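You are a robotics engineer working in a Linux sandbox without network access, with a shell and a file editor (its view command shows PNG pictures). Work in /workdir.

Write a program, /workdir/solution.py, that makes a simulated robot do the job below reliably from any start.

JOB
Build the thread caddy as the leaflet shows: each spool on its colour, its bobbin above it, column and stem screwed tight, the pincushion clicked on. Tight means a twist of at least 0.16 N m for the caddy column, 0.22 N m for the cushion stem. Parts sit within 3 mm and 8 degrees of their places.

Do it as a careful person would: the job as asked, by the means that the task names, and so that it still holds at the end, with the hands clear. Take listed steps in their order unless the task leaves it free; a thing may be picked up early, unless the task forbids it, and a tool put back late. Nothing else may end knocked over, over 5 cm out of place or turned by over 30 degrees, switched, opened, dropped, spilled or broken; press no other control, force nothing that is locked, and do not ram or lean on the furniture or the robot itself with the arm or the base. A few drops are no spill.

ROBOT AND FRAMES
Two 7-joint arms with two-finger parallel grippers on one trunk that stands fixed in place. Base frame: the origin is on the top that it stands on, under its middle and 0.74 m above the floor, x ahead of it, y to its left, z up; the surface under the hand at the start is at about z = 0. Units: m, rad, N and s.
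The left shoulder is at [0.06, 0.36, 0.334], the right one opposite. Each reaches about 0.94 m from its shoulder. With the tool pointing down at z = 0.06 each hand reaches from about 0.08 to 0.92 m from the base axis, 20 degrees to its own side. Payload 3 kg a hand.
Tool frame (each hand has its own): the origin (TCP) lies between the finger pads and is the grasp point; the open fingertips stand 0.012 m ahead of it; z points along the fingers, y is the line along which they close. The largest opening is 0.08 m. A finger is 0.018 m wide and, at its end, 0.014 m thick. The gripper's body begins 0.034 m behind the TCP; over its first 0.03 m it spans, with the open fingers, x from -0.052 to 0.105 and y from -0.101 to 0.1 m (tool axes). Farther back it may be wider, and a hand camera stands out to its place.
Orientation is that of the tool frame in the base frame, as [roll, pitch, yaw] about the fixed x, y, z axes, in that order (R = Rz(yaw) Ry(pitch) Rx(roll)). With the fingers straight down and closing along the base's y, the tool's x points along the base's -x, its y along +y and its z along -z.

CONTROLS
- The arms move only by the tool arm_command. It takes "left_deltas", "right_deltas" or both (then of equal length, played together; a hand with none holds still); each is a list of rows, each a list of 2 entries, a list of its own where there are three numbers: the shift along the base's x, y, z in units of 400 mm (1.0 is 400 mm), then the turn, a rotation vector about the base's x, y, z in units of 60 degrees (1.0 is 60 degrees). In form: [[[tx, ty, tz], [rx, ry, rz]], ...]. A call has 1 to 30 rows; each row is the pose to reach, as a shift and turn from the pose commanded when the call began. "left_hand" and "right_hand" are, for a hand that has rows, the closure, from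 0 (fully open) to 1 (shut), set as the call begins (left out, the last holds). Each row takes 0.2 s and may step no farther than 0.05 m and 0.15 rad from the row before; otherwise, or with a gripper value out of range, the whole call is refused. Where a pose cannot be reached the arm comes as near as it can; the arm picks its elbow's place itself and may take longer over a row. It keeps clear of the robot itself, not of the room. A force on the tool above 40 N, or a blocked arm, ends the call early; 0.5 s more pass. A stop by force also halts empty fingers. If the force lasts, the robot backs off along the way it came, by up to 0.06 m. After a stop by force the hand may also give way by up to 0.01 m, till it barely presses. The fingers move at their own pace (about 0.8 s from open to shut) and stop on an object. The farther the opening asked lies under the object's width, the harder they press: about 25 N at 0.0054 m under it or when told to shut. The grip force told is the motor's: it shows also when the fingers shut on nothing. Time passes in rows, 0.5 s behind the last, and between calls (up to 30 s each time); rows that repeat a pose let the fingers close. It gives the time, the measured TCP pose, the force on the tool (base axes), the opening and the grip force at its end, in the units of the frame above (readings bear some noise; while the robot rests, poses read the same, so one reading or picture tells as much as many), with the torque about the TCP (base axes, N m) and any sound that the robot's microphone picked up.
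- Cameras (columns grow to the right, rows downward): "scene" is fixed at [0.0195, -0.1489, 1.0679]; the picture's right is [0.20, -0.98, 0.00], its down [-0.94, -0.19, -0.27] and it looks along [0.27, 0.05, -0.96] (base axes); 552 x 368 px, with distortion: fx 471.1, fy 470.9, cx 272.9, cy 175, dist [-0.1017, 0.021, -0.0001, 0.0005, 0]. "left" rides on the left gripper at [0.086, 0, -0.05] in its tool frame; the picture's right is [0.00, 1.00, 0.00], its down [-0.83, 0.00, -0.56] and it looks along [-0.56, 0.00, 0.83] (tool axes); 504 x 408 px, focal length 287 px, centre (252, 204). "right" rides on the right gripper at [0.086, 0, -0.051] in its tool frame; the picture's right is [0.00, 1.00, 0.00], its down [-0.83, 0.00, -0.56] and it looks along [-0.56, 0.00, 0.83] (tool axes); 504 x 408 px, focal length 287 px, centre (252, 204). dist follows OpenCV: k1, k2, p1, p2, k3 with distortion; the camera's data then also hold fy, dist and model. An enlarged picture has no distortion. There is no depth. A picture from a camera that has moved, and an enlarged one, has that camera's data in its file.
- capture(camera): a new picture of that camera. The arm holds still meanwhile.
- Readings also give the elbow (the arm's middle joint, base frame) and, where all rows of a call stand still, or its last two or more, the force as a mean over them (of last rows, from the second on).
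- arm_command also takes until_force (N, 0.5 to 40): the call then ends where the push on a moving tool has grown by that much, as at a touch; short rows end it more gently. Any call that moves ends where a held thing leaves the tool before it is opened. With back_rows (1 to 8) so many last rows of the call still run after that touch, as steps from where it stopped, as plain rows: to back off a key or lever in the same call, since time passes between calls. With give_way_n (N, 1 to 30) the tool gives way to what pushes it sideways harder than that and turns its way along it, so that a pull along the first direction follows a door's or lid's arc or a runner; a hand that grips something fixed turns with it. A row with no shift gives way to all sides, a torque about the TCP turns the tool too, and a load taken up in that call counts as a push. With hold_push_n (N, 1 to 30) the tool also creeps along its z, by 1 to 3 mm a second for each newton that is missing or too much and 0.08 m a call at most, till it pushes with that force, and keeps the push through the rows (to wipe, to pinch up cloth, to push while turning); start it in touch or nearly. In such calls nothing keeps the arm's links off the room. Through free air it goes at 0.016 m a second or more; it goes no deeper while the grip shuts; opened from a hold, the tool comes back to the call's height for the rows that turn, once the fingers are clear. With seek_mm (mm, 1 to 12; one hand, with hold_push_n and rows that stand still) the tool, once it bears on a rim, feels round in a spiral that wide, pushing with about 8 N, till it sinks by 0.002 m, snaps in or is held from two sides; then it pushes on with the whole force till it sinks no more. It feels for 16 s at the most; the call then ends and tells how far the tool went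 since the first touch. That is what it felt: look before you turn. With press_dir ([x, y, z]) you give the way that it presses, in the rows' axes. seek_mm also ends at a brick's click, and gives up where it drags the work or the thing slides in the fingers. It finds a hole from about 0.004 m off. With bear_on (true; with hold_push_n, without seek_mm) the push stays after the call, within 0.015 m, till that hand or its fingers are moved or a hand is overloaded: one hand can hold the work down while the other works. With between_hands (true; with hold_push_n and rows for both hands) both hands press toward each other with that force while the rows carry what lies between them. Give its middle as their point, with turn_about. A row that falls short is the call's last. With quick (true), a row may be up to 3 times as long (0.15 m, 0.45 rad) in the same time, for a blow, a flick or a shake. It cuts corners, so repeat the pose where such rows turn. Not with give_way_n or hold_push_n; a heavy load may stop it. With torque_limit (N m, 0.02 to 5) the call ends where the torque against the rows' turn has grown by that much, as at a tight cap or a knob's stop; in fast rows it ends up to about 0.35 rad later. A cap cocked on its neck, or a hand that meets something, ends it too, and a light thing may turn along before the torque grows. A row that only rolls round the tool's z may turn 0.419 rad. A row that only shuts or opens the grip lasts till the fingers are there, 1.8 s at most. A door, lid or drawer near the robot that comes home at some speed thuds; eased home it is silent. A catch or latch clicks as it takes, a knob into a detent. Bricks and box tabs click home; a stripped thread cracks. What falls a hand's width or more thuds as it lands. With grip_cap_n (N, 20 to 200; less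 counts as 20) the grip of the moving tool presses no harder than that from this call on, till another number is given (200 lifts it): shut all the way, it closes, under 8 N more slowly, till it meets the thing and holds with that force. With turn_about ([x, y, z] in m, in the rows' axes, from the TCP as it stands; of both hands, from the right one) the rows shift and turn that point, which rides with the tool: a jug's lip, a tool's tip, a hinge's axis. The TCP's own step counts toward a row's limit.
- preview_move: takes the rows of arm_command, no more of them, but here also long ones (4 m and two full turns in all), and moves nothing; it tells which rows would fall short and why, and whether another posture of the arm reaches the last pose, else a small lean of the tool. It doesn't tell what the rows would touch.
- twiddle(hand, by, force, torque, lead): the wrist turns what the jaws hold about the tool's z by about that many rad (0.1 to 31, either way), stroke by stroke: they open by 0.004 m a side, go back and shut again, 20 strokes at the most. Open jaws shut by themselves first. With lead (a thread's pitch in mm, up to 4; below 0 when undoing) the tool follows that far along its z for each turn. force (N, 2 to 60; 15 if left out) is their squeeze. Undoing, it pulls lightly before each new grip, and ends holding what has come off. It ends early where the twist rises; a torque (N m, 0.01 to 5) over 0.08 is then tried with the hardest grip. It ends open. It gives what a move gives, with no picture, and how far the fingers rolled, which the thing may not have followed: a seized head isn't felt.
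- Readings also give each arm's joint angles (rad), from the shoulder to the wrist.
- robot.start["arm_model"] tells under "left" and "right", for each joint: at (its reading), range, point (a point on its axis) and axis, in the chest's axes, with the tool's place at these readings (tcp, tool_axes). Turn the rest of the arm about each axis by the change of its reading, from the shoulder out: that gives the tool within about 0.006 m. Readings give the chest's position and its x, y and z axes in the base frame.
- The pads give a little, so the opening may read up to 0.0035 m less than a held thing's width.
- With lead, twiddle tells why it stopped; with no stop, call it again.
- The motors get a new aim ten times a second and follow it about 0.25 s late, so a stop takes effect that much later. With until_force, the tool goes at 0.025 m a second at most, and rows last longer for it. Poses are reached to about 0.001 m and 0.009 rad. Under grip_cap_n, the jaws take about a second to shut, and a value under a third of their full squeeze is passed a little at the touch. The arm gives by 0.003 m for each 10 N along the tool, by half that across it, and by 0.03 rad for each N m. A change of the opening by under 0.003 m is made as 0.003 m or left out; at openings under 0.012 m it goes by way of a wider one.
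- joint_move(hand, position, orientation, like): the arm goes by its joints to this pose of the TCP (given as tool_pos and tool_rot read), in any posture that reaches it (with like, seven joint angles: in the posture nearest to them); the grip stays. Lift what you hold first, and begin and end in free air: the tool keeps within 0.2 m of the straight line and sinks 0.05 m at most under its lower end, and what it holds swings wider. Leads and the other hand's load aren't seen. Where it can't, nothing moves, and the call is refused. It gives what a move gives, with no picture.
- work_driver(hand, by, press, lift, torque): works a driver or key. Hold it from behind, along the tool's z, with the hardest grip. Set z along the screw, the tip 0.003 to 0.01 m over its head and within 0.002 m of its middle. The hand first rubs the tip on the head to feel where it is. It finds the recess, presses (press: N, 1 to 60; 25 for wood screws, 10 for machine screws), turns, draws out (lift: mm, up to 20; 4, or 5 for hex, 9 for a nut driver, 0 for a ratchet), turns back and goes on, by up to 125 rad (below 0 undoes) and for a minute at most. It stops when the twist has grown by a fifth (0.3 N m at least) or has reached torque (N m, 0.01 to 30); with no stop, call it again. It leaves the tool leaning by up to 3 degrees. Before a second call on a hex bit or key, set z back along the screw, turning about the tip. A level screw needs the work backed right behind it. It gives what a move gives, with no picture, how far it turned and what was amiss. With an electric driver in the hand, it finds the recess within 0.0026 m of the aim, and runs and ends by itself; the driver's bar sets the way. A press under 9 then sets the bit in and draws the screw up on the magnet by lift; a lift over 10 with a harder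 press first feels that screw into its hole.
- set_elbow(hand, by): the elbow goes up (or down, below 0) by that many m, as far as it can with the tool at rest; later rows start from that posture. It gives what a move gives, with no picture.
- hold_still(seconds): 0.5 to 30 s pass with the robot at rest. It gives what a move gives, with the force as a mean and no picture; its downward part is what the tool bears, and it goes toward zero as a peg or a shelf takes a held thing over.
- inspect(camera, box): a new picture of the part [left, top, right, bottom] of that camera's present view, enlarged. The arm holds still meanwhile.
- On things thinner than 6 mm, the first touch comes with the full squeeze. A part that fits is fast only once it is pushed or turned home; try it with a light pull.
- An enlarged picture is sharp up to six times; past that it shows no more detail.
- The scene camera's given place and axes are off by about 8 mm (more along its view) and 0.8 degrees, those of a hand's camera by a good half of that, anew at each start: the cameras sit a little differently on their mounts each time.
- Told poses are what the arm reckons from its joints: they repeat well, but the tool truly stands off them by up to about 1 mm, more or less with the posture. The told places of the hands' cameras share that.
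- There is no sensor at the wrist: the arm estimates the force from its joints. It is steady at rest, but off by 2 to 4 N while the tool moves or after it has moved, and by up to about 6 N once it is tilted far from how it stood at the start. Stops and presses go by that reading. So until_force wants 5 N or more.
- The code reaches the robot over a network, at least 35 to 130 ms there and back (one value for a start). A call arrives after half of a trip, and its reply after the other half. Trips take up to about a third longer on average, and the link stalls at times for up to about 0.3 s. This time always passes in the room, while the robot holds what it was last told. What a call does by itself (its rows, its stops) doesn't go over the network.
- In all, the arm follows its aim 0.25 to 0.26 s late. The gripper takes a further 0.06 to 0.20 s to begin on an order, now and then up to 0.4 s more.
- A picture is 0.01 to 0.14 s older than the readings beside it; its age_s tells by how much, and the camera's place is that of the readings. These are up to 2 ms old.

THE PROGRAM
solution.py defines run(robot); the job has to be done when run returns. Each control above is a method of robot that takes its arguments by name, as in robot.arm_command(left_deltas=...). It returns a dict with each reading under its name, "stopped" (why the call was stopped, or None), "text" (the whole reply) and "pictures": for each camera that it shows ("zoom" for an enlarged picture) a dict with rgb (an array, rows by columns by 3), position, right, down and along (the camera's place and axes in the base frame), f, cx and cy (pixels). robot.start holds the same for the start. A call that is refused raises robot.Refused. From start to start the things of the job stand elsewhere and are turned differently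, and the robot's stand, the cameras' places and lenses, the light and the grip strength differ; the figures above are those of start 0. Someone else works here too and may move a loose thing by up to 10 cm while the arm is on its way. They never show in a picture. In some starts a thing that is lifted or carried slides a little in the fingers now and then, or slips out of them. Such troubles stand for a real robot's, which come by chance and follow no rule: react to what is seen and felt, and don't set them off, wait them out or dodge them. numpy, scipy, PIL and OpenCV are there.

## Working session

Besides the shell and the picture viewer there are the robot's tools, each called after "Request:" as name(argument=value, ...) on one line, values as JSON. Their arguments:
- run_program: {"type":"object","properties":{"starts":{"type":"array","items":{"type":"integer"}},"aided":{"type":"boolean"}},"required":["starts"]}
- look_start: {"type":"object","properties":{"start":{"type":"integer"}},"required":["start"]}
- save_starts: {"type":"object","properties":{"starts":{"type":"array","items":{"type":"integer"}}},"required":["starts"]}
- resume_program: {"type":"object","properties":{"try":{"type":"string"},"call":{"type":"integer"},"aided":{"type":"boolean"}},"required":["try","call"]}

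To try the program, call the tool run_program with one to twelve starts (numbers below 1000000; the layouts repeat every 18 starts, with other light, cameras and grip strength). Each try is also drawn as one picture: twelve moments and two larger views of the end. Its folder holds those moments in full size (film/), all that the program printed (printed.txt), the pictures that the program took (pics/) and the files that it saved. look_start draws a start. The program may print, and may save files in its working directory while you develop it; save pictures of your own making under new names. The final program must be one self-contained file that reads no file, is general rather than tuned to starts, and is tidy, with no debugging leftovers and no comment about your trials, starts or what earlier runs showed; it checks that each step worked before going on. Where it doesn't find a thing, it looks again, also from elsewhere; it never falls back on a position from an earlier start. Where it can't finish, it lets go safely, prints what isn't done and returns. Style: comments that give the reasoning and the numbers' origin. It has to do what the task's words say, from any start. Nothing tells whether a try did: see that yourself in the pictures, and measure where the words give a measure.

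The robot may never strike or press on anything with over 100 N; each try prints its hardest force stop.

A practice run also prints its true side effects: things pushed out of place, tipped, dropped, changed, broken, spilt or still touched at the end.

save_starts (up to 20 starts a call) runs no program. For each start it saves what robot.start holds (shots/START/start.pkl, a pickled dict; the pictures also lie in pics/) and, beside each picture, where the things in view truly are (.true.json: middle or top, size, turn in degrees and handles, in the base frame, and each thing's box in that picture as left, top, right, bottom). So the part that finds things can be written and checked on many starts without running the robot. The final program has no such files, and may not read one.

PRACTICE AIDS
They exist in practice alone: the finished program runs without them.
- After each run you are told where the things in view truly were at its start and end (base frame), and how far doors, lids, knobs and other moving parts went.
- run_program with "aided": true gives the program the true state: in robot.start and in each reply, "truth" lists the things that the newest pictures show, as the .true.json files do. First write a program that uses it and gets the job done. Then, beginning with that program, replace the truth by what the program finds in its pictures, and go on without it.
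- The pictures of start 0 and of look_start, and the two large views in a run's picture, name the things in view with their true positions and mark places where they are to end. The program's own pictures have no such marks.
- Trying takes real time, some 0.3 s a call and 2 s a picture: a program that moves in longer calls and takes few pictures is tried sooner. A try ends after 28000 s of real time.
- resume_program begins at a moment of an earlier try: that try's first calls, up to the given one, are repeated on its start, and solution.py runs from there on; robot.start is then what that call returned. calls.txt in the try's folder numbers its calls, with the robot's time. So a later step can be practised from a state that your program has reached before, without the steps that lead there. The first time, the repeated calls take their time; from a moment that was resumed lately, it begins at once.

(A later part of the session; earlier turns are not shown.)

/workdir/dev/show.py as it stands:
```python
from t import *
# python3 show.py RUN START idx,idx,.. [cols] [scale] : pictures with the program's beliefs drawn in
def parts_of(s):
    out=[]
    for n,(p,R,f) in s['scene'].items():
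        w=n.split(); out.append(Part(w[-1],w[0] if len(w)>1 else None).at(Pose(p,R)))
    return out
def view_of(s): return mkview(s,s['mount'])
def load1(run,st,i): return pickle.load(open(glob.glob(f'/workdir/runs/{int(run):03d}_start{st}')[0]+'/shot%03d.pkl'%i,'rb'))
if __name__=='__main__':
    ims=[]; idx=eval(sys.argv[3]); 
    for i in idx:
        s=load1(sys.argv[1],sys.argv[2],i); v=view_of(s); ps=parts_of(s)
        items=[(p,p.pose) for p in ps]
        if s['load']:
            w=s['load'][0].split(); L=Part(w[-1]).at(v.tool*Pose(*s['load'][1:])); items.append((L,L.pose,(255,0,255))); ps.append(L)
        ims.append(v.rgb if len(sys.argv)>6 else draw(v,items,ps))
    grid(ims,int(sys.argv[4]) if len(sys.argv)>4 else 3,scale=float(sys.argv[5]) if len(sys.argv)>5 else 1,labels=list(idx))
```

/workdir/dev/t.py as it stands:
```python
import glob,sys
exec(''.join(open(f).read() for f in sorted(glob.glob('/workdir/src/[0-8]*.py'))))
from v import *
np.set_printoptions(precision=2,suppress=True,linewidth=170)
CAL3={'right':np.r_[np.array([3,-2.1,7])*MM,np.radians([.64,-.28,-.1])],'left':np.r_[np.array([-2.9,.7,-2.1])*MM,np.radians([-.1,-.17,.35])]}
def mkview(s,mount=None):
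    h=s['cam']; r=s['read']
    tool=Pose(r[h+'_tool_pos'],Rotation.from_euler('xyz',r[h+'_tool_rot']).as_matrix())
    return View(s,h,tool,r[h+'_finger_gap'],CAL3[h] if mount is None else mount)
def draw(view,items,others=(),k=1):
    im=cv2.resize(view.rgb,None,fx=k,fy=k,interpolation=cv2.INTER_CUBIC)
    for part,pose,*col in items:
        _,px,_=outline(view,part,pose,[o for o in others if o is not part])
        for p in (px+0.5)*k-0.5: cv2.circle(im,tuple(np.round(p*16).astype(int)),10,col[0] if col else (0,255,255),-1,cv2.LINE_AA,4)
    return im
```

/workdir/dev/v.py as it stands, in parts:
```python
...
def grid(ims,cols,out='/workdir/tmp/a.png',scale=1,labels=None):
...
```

```bash
cd /workdir; cat dev/e15.py; cat runs/025_start20/printed.txt; awk '/==== /{f=1} f' runs/025_start20/log.txt | grep -v "joint \| shot " | cut -c1-230 | sed -n 1,110p
```

```text
def tr(arm,tag):
    part=arm.scene.parts[12] if arm.scene.tier.fitted else arm.scene.parts[0]
    v=arm.look(part.home(circle(0.026,part.face)))
    print(tag,'shot',v.n,'rolled',arm.readings.get('fingers rolled'),'strokes',arm.readings.get('strokes'),LASTSTOP[0],'heard',arm.heard.strip(),[(t['name'].split()[-1],t['yaw']) for t in arm.readings['truth'] if 'silk' not in t['name']],flush=True)
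LASTSTOP=['']
def screw(arm):
    part=arm.load
    def tw(by,torque,force=20):
        r=arm.call('twiddle',hand=arm.hand,by=by,force=force,torque=torque,lead=1.25); arm.aim=arm.tool
        LASTSTOP[0]=(r['stopped'] or '-')[:40]; tr(arm,f'{part.kind} by {by} tq {torque} f {force}')
        return 'rose' in LASTSTOP[0]
    def probe(n):
        arm.set_gap(0); out=[]
        for i in range(n):
            arm.rows([arm.aim.nudged(np.r_[0,0,0,0,0,-0.04*k/2]) for k in (1,2)]); m=arm.read('moment')[2]
            out.append(f"{np.degrees(bearing(arm.tool.R[:,0])):.0f}:{m:.2f}")
            if m>0.5: break
        print('  probe g',arm.read('grasp_force'),' '.join(out)); arm.set_gap(opening(part)+0.005); LASTSTOP[0]=''; tr(arm,'  after probe')
    arm.press(6); print('grip',arm.read('grasp_force')); tr(arm,'pressed')
    if part.kind=='column':
        any(tw(30,0.2) for _ in range(4)); tw(1,0.32,60); probe(8)
    elif not STAGE:
        any(tw(6,0.28) for _ in range(9)); tw(1,0.32,60); tw(1,0.38,60)
    else:
        probe(6)
        for tq in (0.44,0.55,0.7,1.0): tw(0.6,tq,60)
STAGE=[]
def run(robot):
    job=Job(robot); sc=job.scene
    for n in ('column','tier','stem'):
        if not job.fit(part_named(job,n)): return
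    tier,stem=sc.tier,part_named(job,'stem')
    way=ways_to_take(job.arms,tier)[0]; arm=way.arm; print(desc(way))
    arm.other.park(); arm.set_gap(opening(tier)); arm.travel(way.above)
    locate(arm,tier,0.004); pose=tier.pose; tool=pose*way.hold.inverse()
    arm.descend(tool); arm.set_gap(0); tr(arm,'tier gripped')
    for a in (-2,-4,-6,0,3):
        arm.rows(arm.line(pose*Pose(0*Z,spin(Z,np.radians(a)))*way.hold.inverse(),0.001)); print('  F',arm.read('ft_force')); tr(arm,f'tier turned {a}')
    arm.set_gap(opening(tier)); withdraw(way); tr(arm,'tier left')
    STAGE.append(1); stem.fitted=False; job.fit(stem)
column: the left arm was stopped: stopped (left hand): the held thing left the tool; the commanded pose is now the measured one
grip 24.8
pressed shot 30 rolled None strokes None  heard  [('tier', -79.0)]
column by 30 tq 0.2 f 20 shot 31 rolled 17.104 strokes 6 - heard  [('tier', -79.0)]
column by 30 tq 0.2 f 20 shot 32 rolled 7.854 strokes 5 the twist at the wrist rose to the torqu heard  [('tier', -79.0)]
column by 1 tq 0.32 f 60 shot 33 rolled 0.017 strokes 2 the twist at the wrist rose to the torqu heard  [('tier', -79.0)]
  probe g 24.8 69:0.55
  after probe shot 34 rolled 0.017 strokes 2  heard  [('tier', -79.0)]
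grip 25.2
pressed shot 49 rolled 0.017 strokes 2  heard  [('tier', -87.0)]
stem by 6 tq 0.28 f 20 shot 50 rolled 6.004 strokes 3 - heard  [('tier', -87.0)]
stem by 6 tq 0.28 f 20 shot 51 rolled 6.004 strokes 3 - heard  [('tier', -87.0)]
stem by 6 tq 0.28 f 20 shot 52 rolled 6.004 strokes 4 - heard  [('tier', -87.0)]
stem by 6 tq 0.28 f 20 shot 53 rolled 6.004 strokes 4 - heard  [('tier', -87.0)]
stem by 6 tq 0.28 f 20 shot 54 rolled 1.431 strokes 3 the twist at the wrist rose to the torqu heard  [('tier', -89.0)]
stem by 1 tq 0.32 f 60 shot 55 rolled 0.017 strokes 2 the twist at the wrist rose to the torqu heard  [('tier', -96.0)]
stem by 1 tq 0.38 f 60 shot 56 rolled 0.035 strokes 2 the twist at the wrist rose to the torqu heard  [('tier', -105.0)]
stem: the stem does not sit on its place
grip 25.1
pressed shot 69 rolled 0.035 strokes 2 the twist at the wrist rose to the torqu heard  [('tier', -105.0)]
stem by 6 tq 0.28 f 20 shot 70 rolled 0.035 strokes 2 the twist at the wrist rose to the torqu heard  [('tier', -107.0)]
stem by 1 tq 0.32 f 60 shot 71 rolled 0.017 strokes 2 the twist at the wrist rose to the torqu heard  [('tier', -112.0)]
stem by 1 tq 0.38 f 60 shot 72 rolled 0.035 strokes 2 the twist at the wrist rose to the torqu heard  [('tier', -118.0)]
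stem: the stem does not sit on its place
stem: the stem is not to be found
stem: the stem is not to be found
stem: the stem is not to be found
stem: the stem is not to be found
====  column
  wall 0 cpu 0
  c1 t1 r arm_c  -> [ 489.2 -460.5  322.3] gap 79.9 F[-1.2 -0.9  0.9] g0  
MOUNTS [array([-2.18,  0.04, -2.5 ,  1.51,  0.79, -5.72]), array([ 0.96, -1.18,  5.23, -2.2 , -4.49, -8.26])]
     base [314.0 20.1 0.0 | ax 0.0 0.0 | yaw 3.7]
     column [438.4 359.2 4.0 | ax 0.0 0.0 | yaw 0.0]
     teal spool [393.5 -139.8 4.0 | ax 0.0 0.0 | yaw 0.0]
     green spool [362.5 199.9 4.0 | ax 0.0 0.0 | yaw -1.5]
     yellow spool [360.2 356.0 4.0 | ax 0.0 0.0 | yaw -0.7]
     orange spool [437.9 204.3 4.0 | ax 0.0 0.0 | yaw 1.1]
     red spool [345.7 -154.0 4.0 | ax 0.0 0.0 | yaw -0.2]
     teal bobbin [248.9 361.0 4.0 | ax 0.0 0.0 | yaw 0.1]
     green bobbin [281.1 -162.1 4.0 | ax 0.0 0.0 | yaw -1.0]
     yellow bobbin [180.6 -344.1 0.0 | ax 0.0 0.0 | yaw -3.2]
     orange bobbin [336.5 -224.5 4.0 | ax 0.0 0.0 | yaw 2.6]
     red bobbin [261.8 252.6 4.0 | ax 0.0 0.0 | yaw 1.3]
     tier [445.7 -254.8 4.0 | ax 0.0 0.0 | yaw 10.4]
     stem [458.3 -131.1 4.0 | ax 0.0 0.0 | yaw -1.3]
     pink spool [310.2 232.1 4.0 | ax 0.0 0.0 | yaw 0.7]
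     purple spool [308.9 326.9 4.0 | ax 0.0 0.0 | yaw 1.1]
     blue spool [361.6 277.4 4.0 | ax 0.0 0.0 | yaw 0.1]
     pink bobbin [256.0 303.8 4.0 | ax 0.0 0.0 | yaw 0.6]
     purple bobbin [262.7 212.5 4.0 | ax 0.0 0.0 | yaw 2.0]
     blue bobbin [323.1 -271.7 4.0 | ax 0.0 0.0 | yaw 1.6]
     cushion [439.6 289.2 4.0 | ax 0.0 0.0 | yaw -0.4]
  MISSING []
  PLAN column ('column', 'l 0.32 hd -140 p 0.00 d0', 'l 0.20 hd  -46 p 0.00 d0', 'None') 0.4s
  c53 t106 l arm_c {'left_hand': 0.48750000000000004} -> [338.8  61.9 190.4] gap 41.0 F[-0.1  2.5  1.5] g0  
  LOCATE 0.74 column [437.9 359.2 3.9 | ax 0.0 0.0 | yaw 0.0]
  c57 t113 l arm_c {'until_force': 7} -> [438.1 359.5 151.5] gap 41.0 F[-0.5  0.7  2.9] g0  
  FEEL left 0.6
  LOCATE 0.80 column [437.5 359.1 3.6 | ax 0.0 0.0 | yaw 0.0]
  c59 t114 l arm_c  -> [437.4 359.2 142.6] gap 41.0 F[-1.9  0.4  2.7] g0  
  c60 t116 l arm_c {'until_force': 7} -> [437.5 359.4  94.9] gap 41.0 F[ 0.2 -0.1  2.1] g0  
  FEEL left 0.3
  c61 t117 l arm_c {'left_hand': 1.0} -> [437.5 359.4  95. ] gap 28.8 F[ 0.2 -0.1  2.2] g25  
  c62 t119 l arm_c  -> [436.8 358.5 235.4] gap 28.8 F[0.3 1.1 0.1] g25  
  HOLD 0.65 [0.63 0.34 91.02 | sw -0.1 side -0.2]
  DEST None l 0.20 hd  -16 p 0.00 d0
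     TEXT heard: thud
  SETBACK in advance : the left arm was stopped: stopped (left hand): the held thing left the tool; the commanded pose is now the measured one (last agreement 0.65)
  RECOVER
  c66 t129 l hold_ {'seconds': 1.0} -> [314.3  19.6 237.3] gap 0.0 F[-1.1  0.9  0.7] g14  
     base [314.4 20.3 0.0 | ax 0.0 0.0 | yaw 3.5]
     column [314.6 19.5 27.7 | ax 0.0 0.0 | yaw 3.5]
     teal spool [393.9 -140.6 4.0 | ax 0.0 0.0 | yaw -1.8]
     green spool [362.9 199.7 4.0 | ax 0.0 0.0 | yaw -3.8]
     yellow spool [360.4 355.7 4.0 | ax 0.0 0.0 | yaw -1.4]
     orange spool [438.1 204.0 4.0 | ax 0.0 0.0 | yaw -0.5]
     red spool [346.0 -154.7 4.0 | ax 0.0 0.0 | yaw 2.2]
     teal bobbin [248.8 360.7 4.0 | ax 0.0 0.0 | yaw 0.1]
     green bobbin [281.1 -161.8 4.0 | ax 0.0 0.0 | yaw -2.5]
     yellow bobbin [180.1 -344.7 0.0 | ax 0.0 0.0 | yaw -1.7]
     orange bobbin [336.5 -224.9 4.0 | ax 0.0 0.0 | yaw 3.7]
     red bobbin [262.5 251.2 4.0 | ax 0.0 0.0 | yaw 0.7]
     tier [445.8 -254.9 4.0 | ax 0.0 0.0 | yaw 10.5]
     stem [458.4 -130.7 4.0 | ax 0.0 0.0 | yaw -0.5]
     pink spool [310.4 232.0 4.0 | ax 0.0 0.0 | yaw -1.2]
     purple spool [308.8 326.7 4.0 | ax 0.0 0.0 | yaw 3.0]
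     blue spool [361.9 277.7 4.0 | ax 0.0 0.0 | yaw 1.8]
     pink bobbin [256.0 303.6 4.0 | ax 0.0 0.0 | yaw 0.9]
     purple bobbin [262.8 211.9 4.0 | ax 0.0 0.0 | yaw 1.9]
     blue bobbin [323.1 -271.9 4.0 | ax 0.0 0.0 | yaw 1.0]
     cushion [439.5 288.9 4.0 | ax 0.0 0.0 | yaw 2.6]
  MISSING []
  c98 t183 l arm_c {'left_hand': 0.48750000000000004} -> [246.4 791.  712.4] gap 41.2 F[0.1 1.2 1.7] g0  
  LOCATE 0.57 column [314.0 20.5 27.7 | ax -0.0 -0.0 | yaw 3.5]
  c103 t190 l arm_c {'until_force': 7} -> [314.5  20.4 174.9] gap 41.2 F[-0.1 -0.4  0.9] g0  
  FEEL left 0.2
  LOCATE 0.65 column [314.2 21.1 27.7 | ax -0.0 -0.0 | yaw 3.5]
  c105 t191 l arm_c  -> [314.5  21.1 166.6] gap 41.2 F[ 0.5 -0.3  2.3] g0  
  c106 t194 l arm_c {'until_force': 7} -> [314.2  21.  118.5] gap 41.2 F[0.2 0.6 0.7] g0  
  FEEL left -0.2
  c107 t195 l arm_c {'left_hand': 1.0} -> [314.4  20.5 118.6] gap 28.8 F[ 1.  -2.2  0.4] g25  
  c108 t198 l arm_c {'hold_push_n': 6} -> [314.4  20.5 118.5] gap 28.8 F[ 0.1 -1.8  5.1] g25  
  c110 t259 l twidd {'by': 30, 'force': 20, 'torque': 0.2, 'lead': 1.25} -> [313.4  20.8 114.9] gap 45.1 F[ 0.6 -0.9  2. ] g0  
     TEXT fingers rolled: 17.104 strokes: 6
  c112 t306 l twidd {'by': 30, 'force': 20, 'torque': 0.2, 'lead': 1.25} -> [314.1  20.  112.7] gap 44.9 F[0.4 1.1 2.7] g0  the twist at the wrist rose to the torque asked for
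     TEXT fingers rolled: 7.854 strokes: 5
  c114 t320 l twidd {'by': 1, 'force': 60, 'torque': 0.32, 'lead': 1.25} -> [314.   19.8 112.6] gap 44.8 F[-0.5  1.5  1.4] g0  the twist at the wrist rose to the torque asked for
     TEXT fingers rolled: 0.017 strokes: 2
  c116 t321 l arm_c {'left_hand': 1.0} -> [313.9  19.8 112.6] gap 28.8 F[-0.6  1.5  1.5] g25  
  c117 t322 l arm_c  -> [314.   20.  112.6] gap 28.8 F[-1.6  0.2  0.9] g25  
  c118 t323 l arm_c {'left_hand': 0.42500000000000004} -> [314.   20.  112.6] gap 45.8 F[-1.3 -0.7  0.9] g0  
  c120 t324 l arm_c {'left_hand': 0.48750000000000004} -> [314.   20.  112.5] gap 40.7 F[-1.3 -0.7  0.9] g0  
  c121 t325 l arm_c  -> [313.6  19.9 152.4] gap 40.7 F[0.  1.8 1. ] g0  
  c122 t326 l arm_c  -> [313.7  19.7 152.7] gap 40.7 F[0.3 1.3 1. ] g0  
  SEAT 0.68 [-1.01  0.15  0.37] [314.4 20.3 22.0 | ax 0.0 0.0 | yaw 3.5]
  c124 t328 l arm_c  -> [313.5  20.1 238.9] gap 40.7 F[-0.5  0.3  2.9] g0  
====  tier
  wall 461 cpu 25
  PLAN tier ('tier', 'l 0.20 hd -150 p 0.00 d0', 'l 0.20 hd -157 p 0.00 d0', 'None') 1.7s
  c125 t330 l arm_c {'left_hand': 0.8125} -> [313.6  20.1 238.5] gap 14.8 F[-0.4  0.2  2.9] g0  
  LOCATE 0.94 tier [445.7 -255.5 3.9 | ax 0.0 0.0 | yaw 10.8]
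  c130 t340 l arm_c {'until_force': 7} -> [ 401.3 -264.3  107.1] gap 14.8 F[-0.9 -0.3  2. ] g0  
  FEEL left 0.2
  LOCATE 0.91 tier [445.6 -254.8 3.8 | ax 0.0 0.0 | yaw 10.9]
  c132 t341 l arm_c  -> [ 401.1 -263.3   98.3] gap 14.8 F[0.  0.4 2.3] g0  
  c133 t343 l arm_c {'until_force': 7} -> [ 401.  -263.7   74.4] gap 14.8 F[-1.2 -0.2  1.8] g0  
  FEEL left -0.4
  c134 t344 l arm_c {'left_hand': 1.0} -> [ 401.  -263.7   74.5] gap 4.6 F[-0.8 -0.3  2. ] g26  
  c135 t345 l arm_c  -> [ 401.1 -263.1  184.5] gap 4.6 F[-1.4  0.1  1.7] g25  
  HOLD 0.90 [42.83 14.92 71.16 | sw -0.1 side -0.2]
  DEST None l 0.20 hd -157 p 0.00 d0
  HOLD 0.90 [42.52 14.99 71.06 | sw 0.1 side -0.2]
  LOOKOUT [  0. -80.   0.]
  c141 t352 l arm_c  -> [269.4 -62.5 239.5] gap 4.6 F[ 1.2  0.8 -0.3] g25  
  HOLD 0.92 [42.69 14.84 71.00 | sw 0.1 side -0.2]
  ANCHOR 0.75 [313.8 20.5 21.9 | ax 0.0 0.0 | yaw 3.3]
  c144 t354 l arm_c  -> [268.3  18.2 239.8] gap 4.6 F[1.2 1.  0.5] g25  
```

```bash
cd /workdir; for s in 12 13 15 9; do echo == $s; grep -A1 "twidd" runs/024_start$s/log.txt | cut -c1-220 | grep -v "^--"; done; for s in 15 18 22 27 31; do echo == $s; grep -v "rolled 6.0" runs/025_start$s/printed.txt | cut -c1-170 | head -14; done
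```

```text
== 12
  c83 t205 l twidd {'by': 30, 'force': 20, 'torque': 0.2, 'lead': 1.25} -> [299.3  91.7 115.2] gap 44.8 F[-0.6  2.1 -0.4] g0  
     TEXT fingers rolled: 16.581 strokes: 6
  c84 t253 l twidd {'by': 30, 'force': 20, 'torque': 0.2, 'lead': 1.25} -> [298.9  91.7 113.1] gap 44.8 F[0.8 2.4 0.4] g0  the twist at the wrist rose to the torque asked for
     TEXT fingers rolled: 8.133 strokes: 5
  c85 t268 l twidd {'by': 1, 'force': 20, 'torque': 0.32, 'lead': 1.25} -> [298.4  91.5 112.9] gap 44.8 F[1.1 1.7 1.7] g0  the twist at the wrist rose to the torque asked for
     TEXT fingers rolled: 0.349 strokes: 2
  c484 t865 r twidd {'by': 30, 'force': 20, 'torque': 0.28, 'lead': 1.25} -> [298.1  91.9 214.9] gap 70.7 F[ 1.9 -2.3  0.1] g0  
     TEXT fingers rolled: 17.453 strokes: 7
  c485 t915 r twidd {'by': 30, 'force': 20, 'torque': 0.28, 'lead': 1.25} -> [298.4  92.2 213. ] gap 70.7 F[ 1.5 -1.4  0.9] g0  the twist at the wrist rose to the torque asked for
     TEXT fingers rolled: 7.505 strokes: 5
  c486 t930 r twidd {'by': 1, 'force': 20, 'torque': 0.32, 'lead': 1.25} -> [298.3  92.6 212.8] gap 71.1 F[ 0.4 -1.7  0.5] g0  the twist at the wrist rose to the torque asked for
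     TEXT fingers rolled: 0.017 strokes: 2
== 13
  c83 t208 r twidd {'by': 30, 'force': 20, 'torque': 0.2, 'lead': 1.25} -> [287.5   1.5 114.4] gap 44.8 F[ 0.1 -0.2  0.3] g0  
     TEXT fingers rolled: 17.802 strokes: 7
  c84 t256 r twidd {'by': 30, 'force': 20, 'torque': 0.2, 'lead': 1.25} -> [287.5   1.4 112.7] gap 45.1 F[ 0.5 -1.1  1.1] g0  the twist at the wrist rose to the torque asked for
     TEXT fingers rolled: 7.226 strokes: 5
  c85 t270 r twidd {'by': 1, 'force': 20, 'torque': 0.32, 'lead': 1.25} -> [287.2   1.8 112.4] gap 44.8 F[-0.2 -1.5  0. ] g0  the twist at the wrist rose to the torque asked for
     TEXT fingers rolled: 0.349 strokes: 2
  c469 t814 l twidd {'by': 30, 'force': 20, 'torque': 0.28, 'lead': 1.25} -> [287.    1.  216.4] gap 70.5 F[1.6 2.  0.6] g0  
     TEXT fingers rolled: 18.675 strokes: 7
  c470 t863 l twidd {'by': 30, 'force': 20, 'torque': 0.28, 'lead': 1.25} -> [287.2   1.2 214.7] gap 70.5 F[ 1.1  1.7 -0.2] g0  the twist at the wrist rose to the torque asked for
     TEXT fingers rolled: 6.178 strokes: 5
  c471 t877 l twidd {'by': 1, 'force': 20, 'torque': 0.32, 'lead': 1.25} -> [286.8   1.  214.6] gap 71.0 F[0.7 0.3 2.1] g0  the twist at the wrist rose to the torque asked for
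     TEXT fingers rolled: 0.017 strokes: 2
== 15
  c79 t196 l twidd {'by': 30, 'force': 20, 'torque': 0.2, 'lead': 1.25} -> [330.8 142.3 113.9] gap 45.1 F[-2.   0.1  0.3] g0  
     TEXT fingers rolled: 16.057 strokes: 6
  c80 t247 l twidd {'by': 30, 'force': 20, 'torque': 0.2, 'lead': 1.25} -> [330.1 141.8 111.2] gap 45.1 F[-0.5  1.7  0. ] g0  the twist at the wrist rose to the torque asked for
     TEXT fingers rolled: 8.587 strokes: 5
  c81 t255 l twidd {'by': 1, 'force': 20, 'torque': 0.32, 'lead': 1.25} -> [330.6 141.4 111.2] gap 47.1 F[0.  2.5 0.5] g0  
     TEXT fingers rolled: 0.995 strokes: 1
  c523 t892 r twidd {'by': 30, 'force': 20, 'torque': 0.28, 'lead': 1.25} -> [328.7 143.  216.5] gap 71.0 F[-1.4 -0.2  0.4] g0  
     TEXT fingers rolled: 19.722 strokes: 7
  c524 t930 r twidd {'by': 30, 'force': 20, 'torque': 0.28, 'lead': 1.25} -> [328.9 143.  215.1] gap 70.7 F[-0.8  1.1  0.3] g0  the twist at the wrist rose to the torque asked for
     TEXT fingers rolled: 5.271 strokes: 4
  c525 t943 r twidd {'by': 1, 'force': 20, 'torque': 0.32, 'lead': 1.25} -> [329.1 143.1 214.8] gap 71.0 F[0.9 0.4 0.1] g0  the twist at the wrist rose to the torque asked for
     TEXT fingers rolled: 0.035 strokes: 2
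== 9
  c75 t197 l twidd {'by': 30, 'force': 20, 'torque': 0.2, 'lead': 1.25} -> [308.6  13.8 114.4] gap 45.1 F[ 0.9 -2.4  1.6] g0  
     TEXT fingers rolled: 15.882 strokes: 6
  c76 t248 l twidd {'by': 30, 'force': 20, 'torque': 0.2, 'lead': 1.25} -> [309.2  13.  116.9] gap 44.6 F[ 0.  -2.3 -0.1] g0  the twist at the wrist rose to the torque asked for
     TEXT fingers rolled: 9.058 strokes: 5
  c77 t256 l twidd {'by': 1, 'force': 20, 'torque': 0.32, 'lead': 1.25} -> [311.   10.8 117.8] gap 45.6 F[-0.3 -1.5  0. ] g0  
     TEXT fingers rolled: 0.995 strokes: 1
== 15
grip 31.8
pressed shot 22 rolled None strokes None  heard  [('tier', -89.0)]
column by 30 tq 0.2 f 20 shot 23 rolled 15.882 strokes 6 - heard  [('tier', -89.0)]
column by 30 tq 0.2 f 20 shot 24 rolled 8.587 strokes 5 the twist at the wrist rose to the torqu heard  [('tier', -89.0)]
column by 1 tq 0.32 f 60 shot 25 rolled 0.279 strokes 2 the twist at the wrist rose to the torqu heard  [('tier', -89.0)]
  probe g 31.9 2:0.31 -0:0.29 -3:0.14 -5:0.18 -8:-0.01 -10:0.03 -12:0.13 -14:0.30
  after probe shot 26 rolled 0.279 strokes 2  heard  [('tier', -89.0)]
grip 31.5
pressed shot 41 rolled 0.279 strokes 2  heard  [('tier', -98.0)]
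stem by 6 tq 0.28 f 20 shot 46 rolled 1.1 strokes 3 the twist at the wrist rose to the torqu heard  [('tier', -98.0)]
stem by 1 tq 0.32 f 60 shot 47 rolled 0.0 strokes 2 the twist at the wrist rose to the torqu heard  [('tier', -98.0)]
stem by 1 tq 0.38 f 60 shot 48 rolled 0.035 strokes 2 the twist at the wrist rose to the torqu heard  [('tier', -104.0)]
r 1.23 hd -120 p 0.25 d0
tier gripped shot 51 rolled 0.035 strokes 2 the twist at the wrist rose to the torqu heard  [('tier', -105.0)]
== 18
grip 43.2
pressed shot 22 rolled None strokes None  heard  [('tier', -85.0)]
column by 30 tq 0.2 f 20 shot 23 rolled 19.548 strokes 7 - heard  [('tier', -85.0)]
column by 30 tq 0.2 f 20 shot 24 rolled 4.992 strokes 4 the twist at the wrist rose to the torqu heard  [('tier', -85.0)]
column by 1 tq 0.32 f 60 shot 25 rolled 0.035 strokes 2 the twist at the wrist rose to the torqu heard  [('tier', -85.0)]
  probe g 43.3 -6:0.55
  after probe shot 26 rolled 0.035 strokes 2  heard  [('tier', -85.0)]
grip 42.4
pressed shot 41 rolled 0.035 strokes 2  heard  [('tier', -87.0)]
stem by 6 tq 0.28 f 20 shot 46 rolled 1.1 strokes 3 the twist at the wrist rose to the torqu heard  [('tier', -83.0)]
stem by 1 tq 0.32 f 60 shot 47 rolled 0.017 strokes 2 the twist at the wrist rose to the torqu heard  [('tier', -91.0)]
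stem by 1 tq 0.38 f 60 shot 48 rolled 0.035 strokes 2 the twist at the wrist rose to the torqu heard  [('tier', -98.0)]
l 1.40 hd  120 p 0.25 d0
tier gripped shot 51 rolled 0.035 strokes 2 the twist at the wrist rose to the torqu heard  [('tier', -98.0)]
== 22
grip 38.2
pressed shot 22 rolled None strokes None  heard  [('tier', -84.0)]
column by 30 tq 0.2 f 20 shot 23 rolled 0.035 strokes 2 the twist at the wrist rose to the torqu heard  [('tier', -84.0)]
column by 1 tq 0.32 f 60 shot 24 rolled 0.035 strokes 2 the twist at the wrist rose to the torqu heard  [('tier', -84.0)]
  probe g 37.8 136:0.11 134:-0.02 132:0.08 129:0.02 127:0.07 125:0.05 122:0.03 120:0.07
  after probe shot 25 rolled 0.035 strokes 2  heard  [('tier', -84.0)]
column: the column does not sit on its place
grip 38.4
pressed shot 38 rolled 0.035 strokes 2  heard  [('tier', -84.0)]
column by 30 tq 0.2 f 20 shot 39 rolled 16.232 strokes 6 - heard  [('tier', -84.0)]
column by 30 tq 0.2 f 20 shot 40 rolled 8.255 strokes 5 the twist at the wrist rose to the torqu heard  [('tier', -84.0)]
column by 1 tq 0.32 f 60 shot 41 rolled 0.035 strokes 2 the twist at the wrist rose to the torqu heard  [('tier', -84.0)]
  probe g 38.0 -123:0.51
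  after probe shot 42 rolled 0.035 strokes 2  heard  [('tier', -84.0)]
== 27
grip 25.3
pressed shot 22 rolled None strokes None  heard  [('tier', -84.0)]
column by 30 tq 0.2 f 20 shot 23 rolled 18.326 strokes 7 - heard  [('tier', -84.0)]
column by 30 tq 0.2 f 20 shot 24 rolled 6.353 strokes 5 the twist at the wrist rose to the torqu heard  [('tier', -84.0)]
column by 1 tq 0.32 f 60 shot 25 rolled 0.035 strokes 2 the twist at the wrist rose to the torqu heard  [('tier', -84.0)]
  probe g 24.5 -127:0.26 -129:0.38 -131:0.33 -134:0.09 -136:0.20 -139:0.23 -141:0.12 -144:0.04
  after probe shot 26 rolled 0.035 strokes 2  heard  [('tier', -84.0)]
grip 24.9
pressed shot 41 rolled 0.035 strokes 2  heard  [('tier', -86.0)]
stem by 6 tq 0.28 f 20 shot 46 rolled 1.484 strokes 3 the twist at the wrist rose to the torqu heard  [('tier', -91.0)]
stem by 1 tq 0.32 f 60 shot 47 rolled 0.017 strokes 2 the twist at the wrist rose to the torqu heard  [('tier', -98.0)]
stem by 1 tq 0.38 f 60 shot 48 rolled 0.035 strokes 2 the twist at the wrist rose to the torqu heard  [('tier', -103.0)]
stem: the stem does not sit on its place
stem: the stem is not to be found
== 31
grip 34.3
pressed shot 22 rolled None strokes None  heard  [('tier', -90.0)]
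column by 30 tq 0.2 f 20 shot 23 rolled 16.755 strokes 6 - heard  [('tier', -90.0)]
column by 30 tq 0.2 f 20 shot 24 rolled 8.133 strokes 5 the twist at the wrist rose to the torqu heard  [('tier', -90.0)]
column by 1 tq 0.32 f 60 shot 25 rolled 0.367 strokes 2 the twist at the wrist rose to the torqu heard  [('tier', -90.0)]
  probe g 34.1 -126:0.36 -128:0.23 -130:0.19 -133:0.09 -135:0.23 -138:0.16 -140:0.06 -142:0.19
  after probe shot 26 rolled 0.367 strokes 2  heard  [('tier', -90.0)]
grip 34.4
pressed shot 41 rolled 0.367 strokes 2  heard  [('tier', -90.0)]
stem by 6 tq 0.28 f 20 shot 46 rolled 1.117 strokes 3 the twist at the wrist rose to the torqu heard  [('tier', -82.0)]
stem by 1 tq 0.32 f 60 shot 47 rolled 0.035 strokes 2 the twist at the wrist rose to the torqu heard  [('tier', -87.0)]
stem by 1 tq 0.38 f 60 shot 48 rolled 0.035 strokes 2 the twist at the wrist rose to the torqu heard  [('tier', -93.0)]
r 1.40 hd -120 p 0.25 d0
tier gripped shot 51 rolled 0.035 strokes 2 the twist at the wrist rose to the torqu heard  [('tier', -93.0)]
```

```bash
cd /workdir; for s in 15 18 22 27 31; do echo == $s; grep "^stem\|^pressed" runs/025_start$s/printed.txt | cut -c1-170 | sed 's/the twist at the wrist rose to the torqu/ROSE/' | head -9; done; grep -B14 -A12 -m1 "twidd" runs/025_start22/log.txt | cut -c1-200; cat dev/y1.py
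```

```text
== 15
pressed shot 22 rolled None strokes None  heard  [('tier', -89.0)]
pressed shot 41 rolled 0.279 strokes 2  heard  [('tier', -98.0)]
stem by 6 tq 0.28 f 20 shot 42 rolled 6.004 strokes 3 - heard  [('tier', -98.0)]
stem by 6 tq 0.28 f 20 shot 43 rolled 6.004 strokes 3 - heard  [('tier', -98.0)]
stem by 6 tq 0.28 f 20 shot 44 rolled 6.004 strokes 3 - heard  [('tier', -98.0)]
stem by 6 tq 0.28 f 20 shot 45 rolled 6.004 strokes 3 - heard  [('tier', -98.0)]
stem by 6 tq 0.28 f 20 shot 46 rolled 1.1 strokes 3 ROSE heard  [('tier', -98.0)]
stem by 1 tq 0.32 f 60 shot 47 rolled 0.0 strokes 2 ROSE heard  [('tier', -98.0)]
stem by 1 tq 0.38 f 60 shot 48 rolled 0.035 strokes 2 ROSE heard  [('tier', -104.0)]
== 18
pressed shot 22 rolled None strokes None  heard  [('tier', -85.0)]
pressed shot 41 rolled 0.035 strokes 2  heard  [('tier', -87.0)]
stem by 6 tq 0.28 f 20 shot 42 rolled 6.004 strokes 3 - heard  [('tier', -87.0)]
stem by 6 tq 0.28 f 20 shot 43 rolled 6.004 strokes 3 - heard  [('tier', -87.0)]
stem by 6 tq 0.28 f 20 shot 44 rolled 6.004 strokes 3 - heard  [('tier', -87.0)]
stem by 6 tq 0.28 f 20 shot 45 rolled 6.004 strokes 3 - heard  [('tier', -87.0)]
stem by 6 tq 0.28 f 20 shot 46 rolled 1.1 strokes 3 ROSE heard  [('tier', -83.0)]
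stem by 1 tq 0.32 f 60 shot 47 rolled 0.017 strokes 2 ROSE heard  [('tier', -91.0)]
stem by 1 tq 0.38 f 60 shot 48 rolled 0.035 strokes 2 ROSE heard  [('tier', -98.0)]
== 22
pressed shot 22 rolled None strokes None  heard  [('tier', -84.0)]
pressed shot 38 rolled 0.035 strokes 2  heard  [('tier', -84.0)]
pressed shot 57 rolled 0.035 strokes 2  heard  [('tier', -84.0)]
stem by 6 tq 0.28 f 20 shot 58 rolled 6.004 strokes 4 - heard  [('tier', -84.0)]
stem by 6 tq 0.28 f 20 shot 59 rolled 6.004 strokes 4 - heard  [('tier', -84.0)]
stem by 6 tq 0.28 f 20 shot 60 rolled 6.004 strokes 4 - heard  [('tier', -84.0)]
stem by 6 tq 0.28 f 20 shot 61 rolled 6.004 strokes 4 - heard  [('tier', -84.0)]
stem by 6 tq 0.28 f 20 shot 62 rolled 1.117 strokes 3 ROSE heard  [('tier', -84.0)]
stem by 1 tq 0.32 f 60 shot 63 rolled 0.017 strokes 2 ROSE heard  [('tier', -86.0)]
== 27
pressed shot 22 rolled None strokes None  heard  [('tier', -84.0)]
pressed shot 41 rolled 0.035 strokes 2  heard  [('tier', -86.0)]
stem by 6 tq 0.28 f 20 shot 42 rolled 6.004 strokes 4 - heard  [('tier', -86.0)]
stem by 6 tq 0.28 f 20 shot 43 rolled 6.004 strokes 4 - heard  [('tier', -86.0)]
stem by 6 tq 0.28 f 20 shot 44 rolled 6.004 strokes 4 - heard  [('tier', -86.0)]
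stem by 6 tq 0.28 f 20 shot 45 rolled 6.004 strokes 4 - heard  [('tier', -86.0)]
stem by 6 tq 0.28 f 20 shot 46 rolled 1.484 strokes 3 ROSE heard  [('tier', -91.0)]
stem by 1 tq 0.32 f 60 shot 47 rolled 0.017 strokes 2 ROSE heard  [('tier', -98.0)]
stem by 1 tq 0.38 f 60 shot 48 rolled 0.035 strokes 2 ROSE heard  [('tier', -103.0)]
== 31
pressed shot 22 rolled None strokes None  heard  [('tier', -90.0)]
pressed shot 41 rolled 0.367 strokes 2  heard  [('tier', -90.0)]
stem by 6 tq 0.28 f 20 shot 42 rolled 6.004 strokes 3 - heard  [('tier', -85.0)]
stem by 6 tq 0.28 f 20 shot 43 rolled 6.004 strokes 3 - heard  [('tier', -85.0)]
stem by 6 tq 0.28 f 20 shot 44 rolled 6.004 strokes 3 - heard  [('tier', -85.0)]
stem by 6 tq 0.28 f 20 shot 45 rolled 6.004 strokes 3 - heard  [('tier', -85.0)]
stem by 6 tq 0.28 f 20 shot 46 rolled 1.117 strokes 3 ROSE heard  [('tier', -82.0)]
stem by 1 tq 0.32 f 60 shot 47 rolled 0.035 strokes 2 ROSE heard  [('tier', -87.0)]
stem by 1 tq 0.38 f 60 shot 48 rolled 0.035 strokes 2 ROSE heard  [('tier', -93.0)]
  shot 19 f 323
  HOLD 0.65 [-58.88 0.82 70.46 | sw 39.8 side -0.7]
  LOOKOUT [20.  0. 25.]
  c72 t124 l arm_c  -> [272.8 252.1 171.4] gap 28.8 F[-1.6  0.3  2.9] g38  
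  shot 20 f 324
  HOLD 0.65 [-58.88 0.97 70.41 | sw 39.7 side -0.7]
  shot 21 f 1126
  ANCHOR 0.87 [252.2 252.0 0.3 | ax 0.0 0.0 | yaw 6.3]
  c75 t127 l arm_c  -> [251.7 252.3 172. ] gap 28.8 F[-0.4  1.7  4.5] g38  
  c77 t128 l arm_c  -> [252.3 252.6 125.3] gap 28.8 F[-1.6  0.4  3.5] g38  
  c78 t130 l arm_c {'until_force': 7} -> [252.4 251.9 117.6] gap 28.8 F[-3.9  1.1  8.5] g38  
  FEEL left 0.5
  c79 t132 l arm_c {'hold_push_n': 6} -> [252.4 251.9 117.6] gap 28.8 F[-2.8  1.2  4. ] g38  
  shot 22 f 542
  c81 t145 l twidd {'by': 30, 'force': 20, 'torque': 0.2, 'lead': 1.25} -> [252.5 252.1 117.9] gap 45.0 F[-1.9 -1.   2.9] g0  the twist at the wrist rose to the torque asked for
     TEXT fingers rolled: 0.035 strokes: 2
  shot 23 f 545
  c83 t157 l twidd {'by': 1, 'force': 60, 'torque': 0.32, 'lead': 1.25} -> [252.7 252.1 118. ] gap 45.0 F[-1.2  1.8  2.5] g0  the twist at the wrist rose to the torque asked for
     TEXT fingers rolled: 0.035 strokes: 2
  shot 24 f 545
  c85 t158 l arm_c {'left_hand': 1.0} -> [252.7 252.1 118. ] gap 28.8 F[-1.1  1.7  2.6] g38  
  c86 t159 l arm_c  -> [252.7 252.1 118. ] gap 28.8 F[-0.2  0.6  3.4] g38  
  c87 t160 l arm_c  -> [252.7 252.1 118. ] gap 28.8 F[-1.3  1.1  2.8] g38  
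  c88 t161 l arm_c  -> [252.8 252.1 118. ] gap 28.8 F[-1.3  0.8  2.9] g38  
  c89 t162 l arm_c  -> [252.8 252.  118. ] gap 28.8 F[-1.6  0.7  2.7] g38  
  c90 t163 l arm_c  -> [252.8 252.  117.9] gap 28.8 F[-1.4  1.7  3.2] g38  
  c91 t164 l arm_c  -> [252.8 252.  117.9] gap 28.8 F[-2.5  0.5  4.2] g38  
import pickle,glob,sys
run=int(sys.argv[1])
for st in sys.argv[2:]:
    print('##',st); last={}
    for i,f in enumerate(sorted(glob.glob(f'/workdir/runs/{run:03d}_start{st}/shot*.pkl'))[:170]):
        s=pickle.load(open(f,'rb'))
        for t in s['truth'] or []:
            n=t['name']
            if any(k in n for k in ('column','tier','stem','foot','base')):
                if not last: print(t)
                y=t.get('yaw',t.get('turn'))
                if n not in last or abs(last[n]-y)>0.5: print(i,n,y,t['centre'],s['load'] and s['load'][0]); last[n]=y
```

```bash
cd /workdir; grep -n "in_line" src/*.py tmp/src_run24/*.py; grep -n "PLAN\|HOLD\|DEST" runs/025_start22/log.txt | head -12; cd dev; python show.py 25 22 19,20,22,23, 2 1
```

```text
src/70_plan.py:199:def in_line(hold):
tmp/src_run24/70_plan.py:196:def in_line(hold):
78:  PLAN column ('column', 'l 1.22 hd  120 p -0.70 d0', 'l 1.29 hd  -22 p -0.70 d0', 'None') 3.3s
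95:  HOLD 0.80 [-59.19 0.83 70.15 | sw 39.8 side -0.5]
96:  DEST None l 1.30 hd  -32 p -0.69 d0
102:  HOLD 0.65 [-58.88 0.82 70.46 | sw 39.8 side -0.7]
106:  HOLD 0.65 [-58.88 0.97 70.41 | sw 39.7 side -0.7]
227:  PLAN tier ('tier', 'r 0.20 hd  -30 p 0.00 d0', 'r 0.20 hd  -30 p 0.00 d0', 'None') 1.8s
243:  HOLD 0.93 [41.74 17.97 71.39 | sw 0.1 side -0.1]
244:  DEST None r 0.20 hd  -30 p -0.00 d0
249:  HOLD 0.91 [41.64 17.85 72.03 | sw 0.1 side -0.0]
253:  HOLD 0.90 [41.65 17.75 71.89 | sw 0.1 side -0.0]
270:  PLAN stem ('stem', 'r 0.20 hd -130 p 0.00 d0', 'r 0.20 hd   33 p 0.00 d0', 'None') 0.6s
287:  HOLD 0.72 [0.11 -0.25 77.56 | sw 0.3 side -0.2]
```

View /workdir/tmp/a.png

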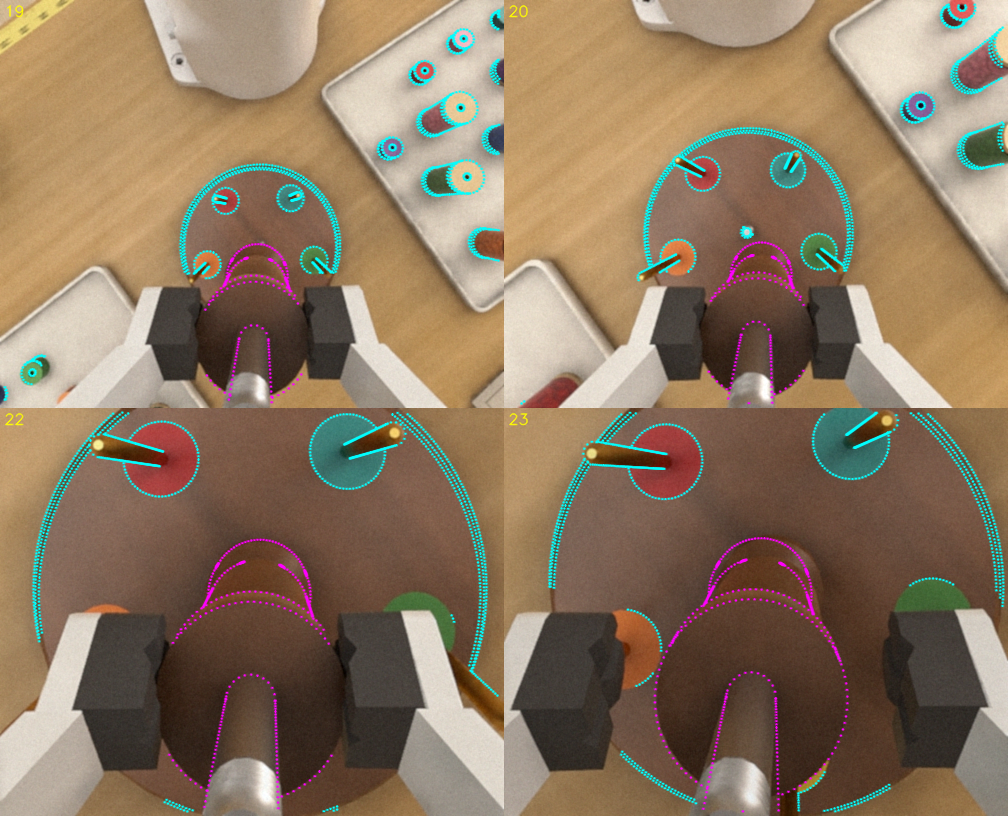

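```bash
cd /workdir/dev; python - <<'E'
from show import *
ims=[]
for st,idx in ((31,(41,42,45,46)),(18,(41,45,46,47)),(27,(41,45,46,47))):
  for i in idx:
    s=load1(25,st,i); v=view_of(s); ps=parts_of(s)
    ims.append(draw(v,[(p,p.pose) for p in ps],ps))
grid(ims,4)
E
```

```text
(no output)
```

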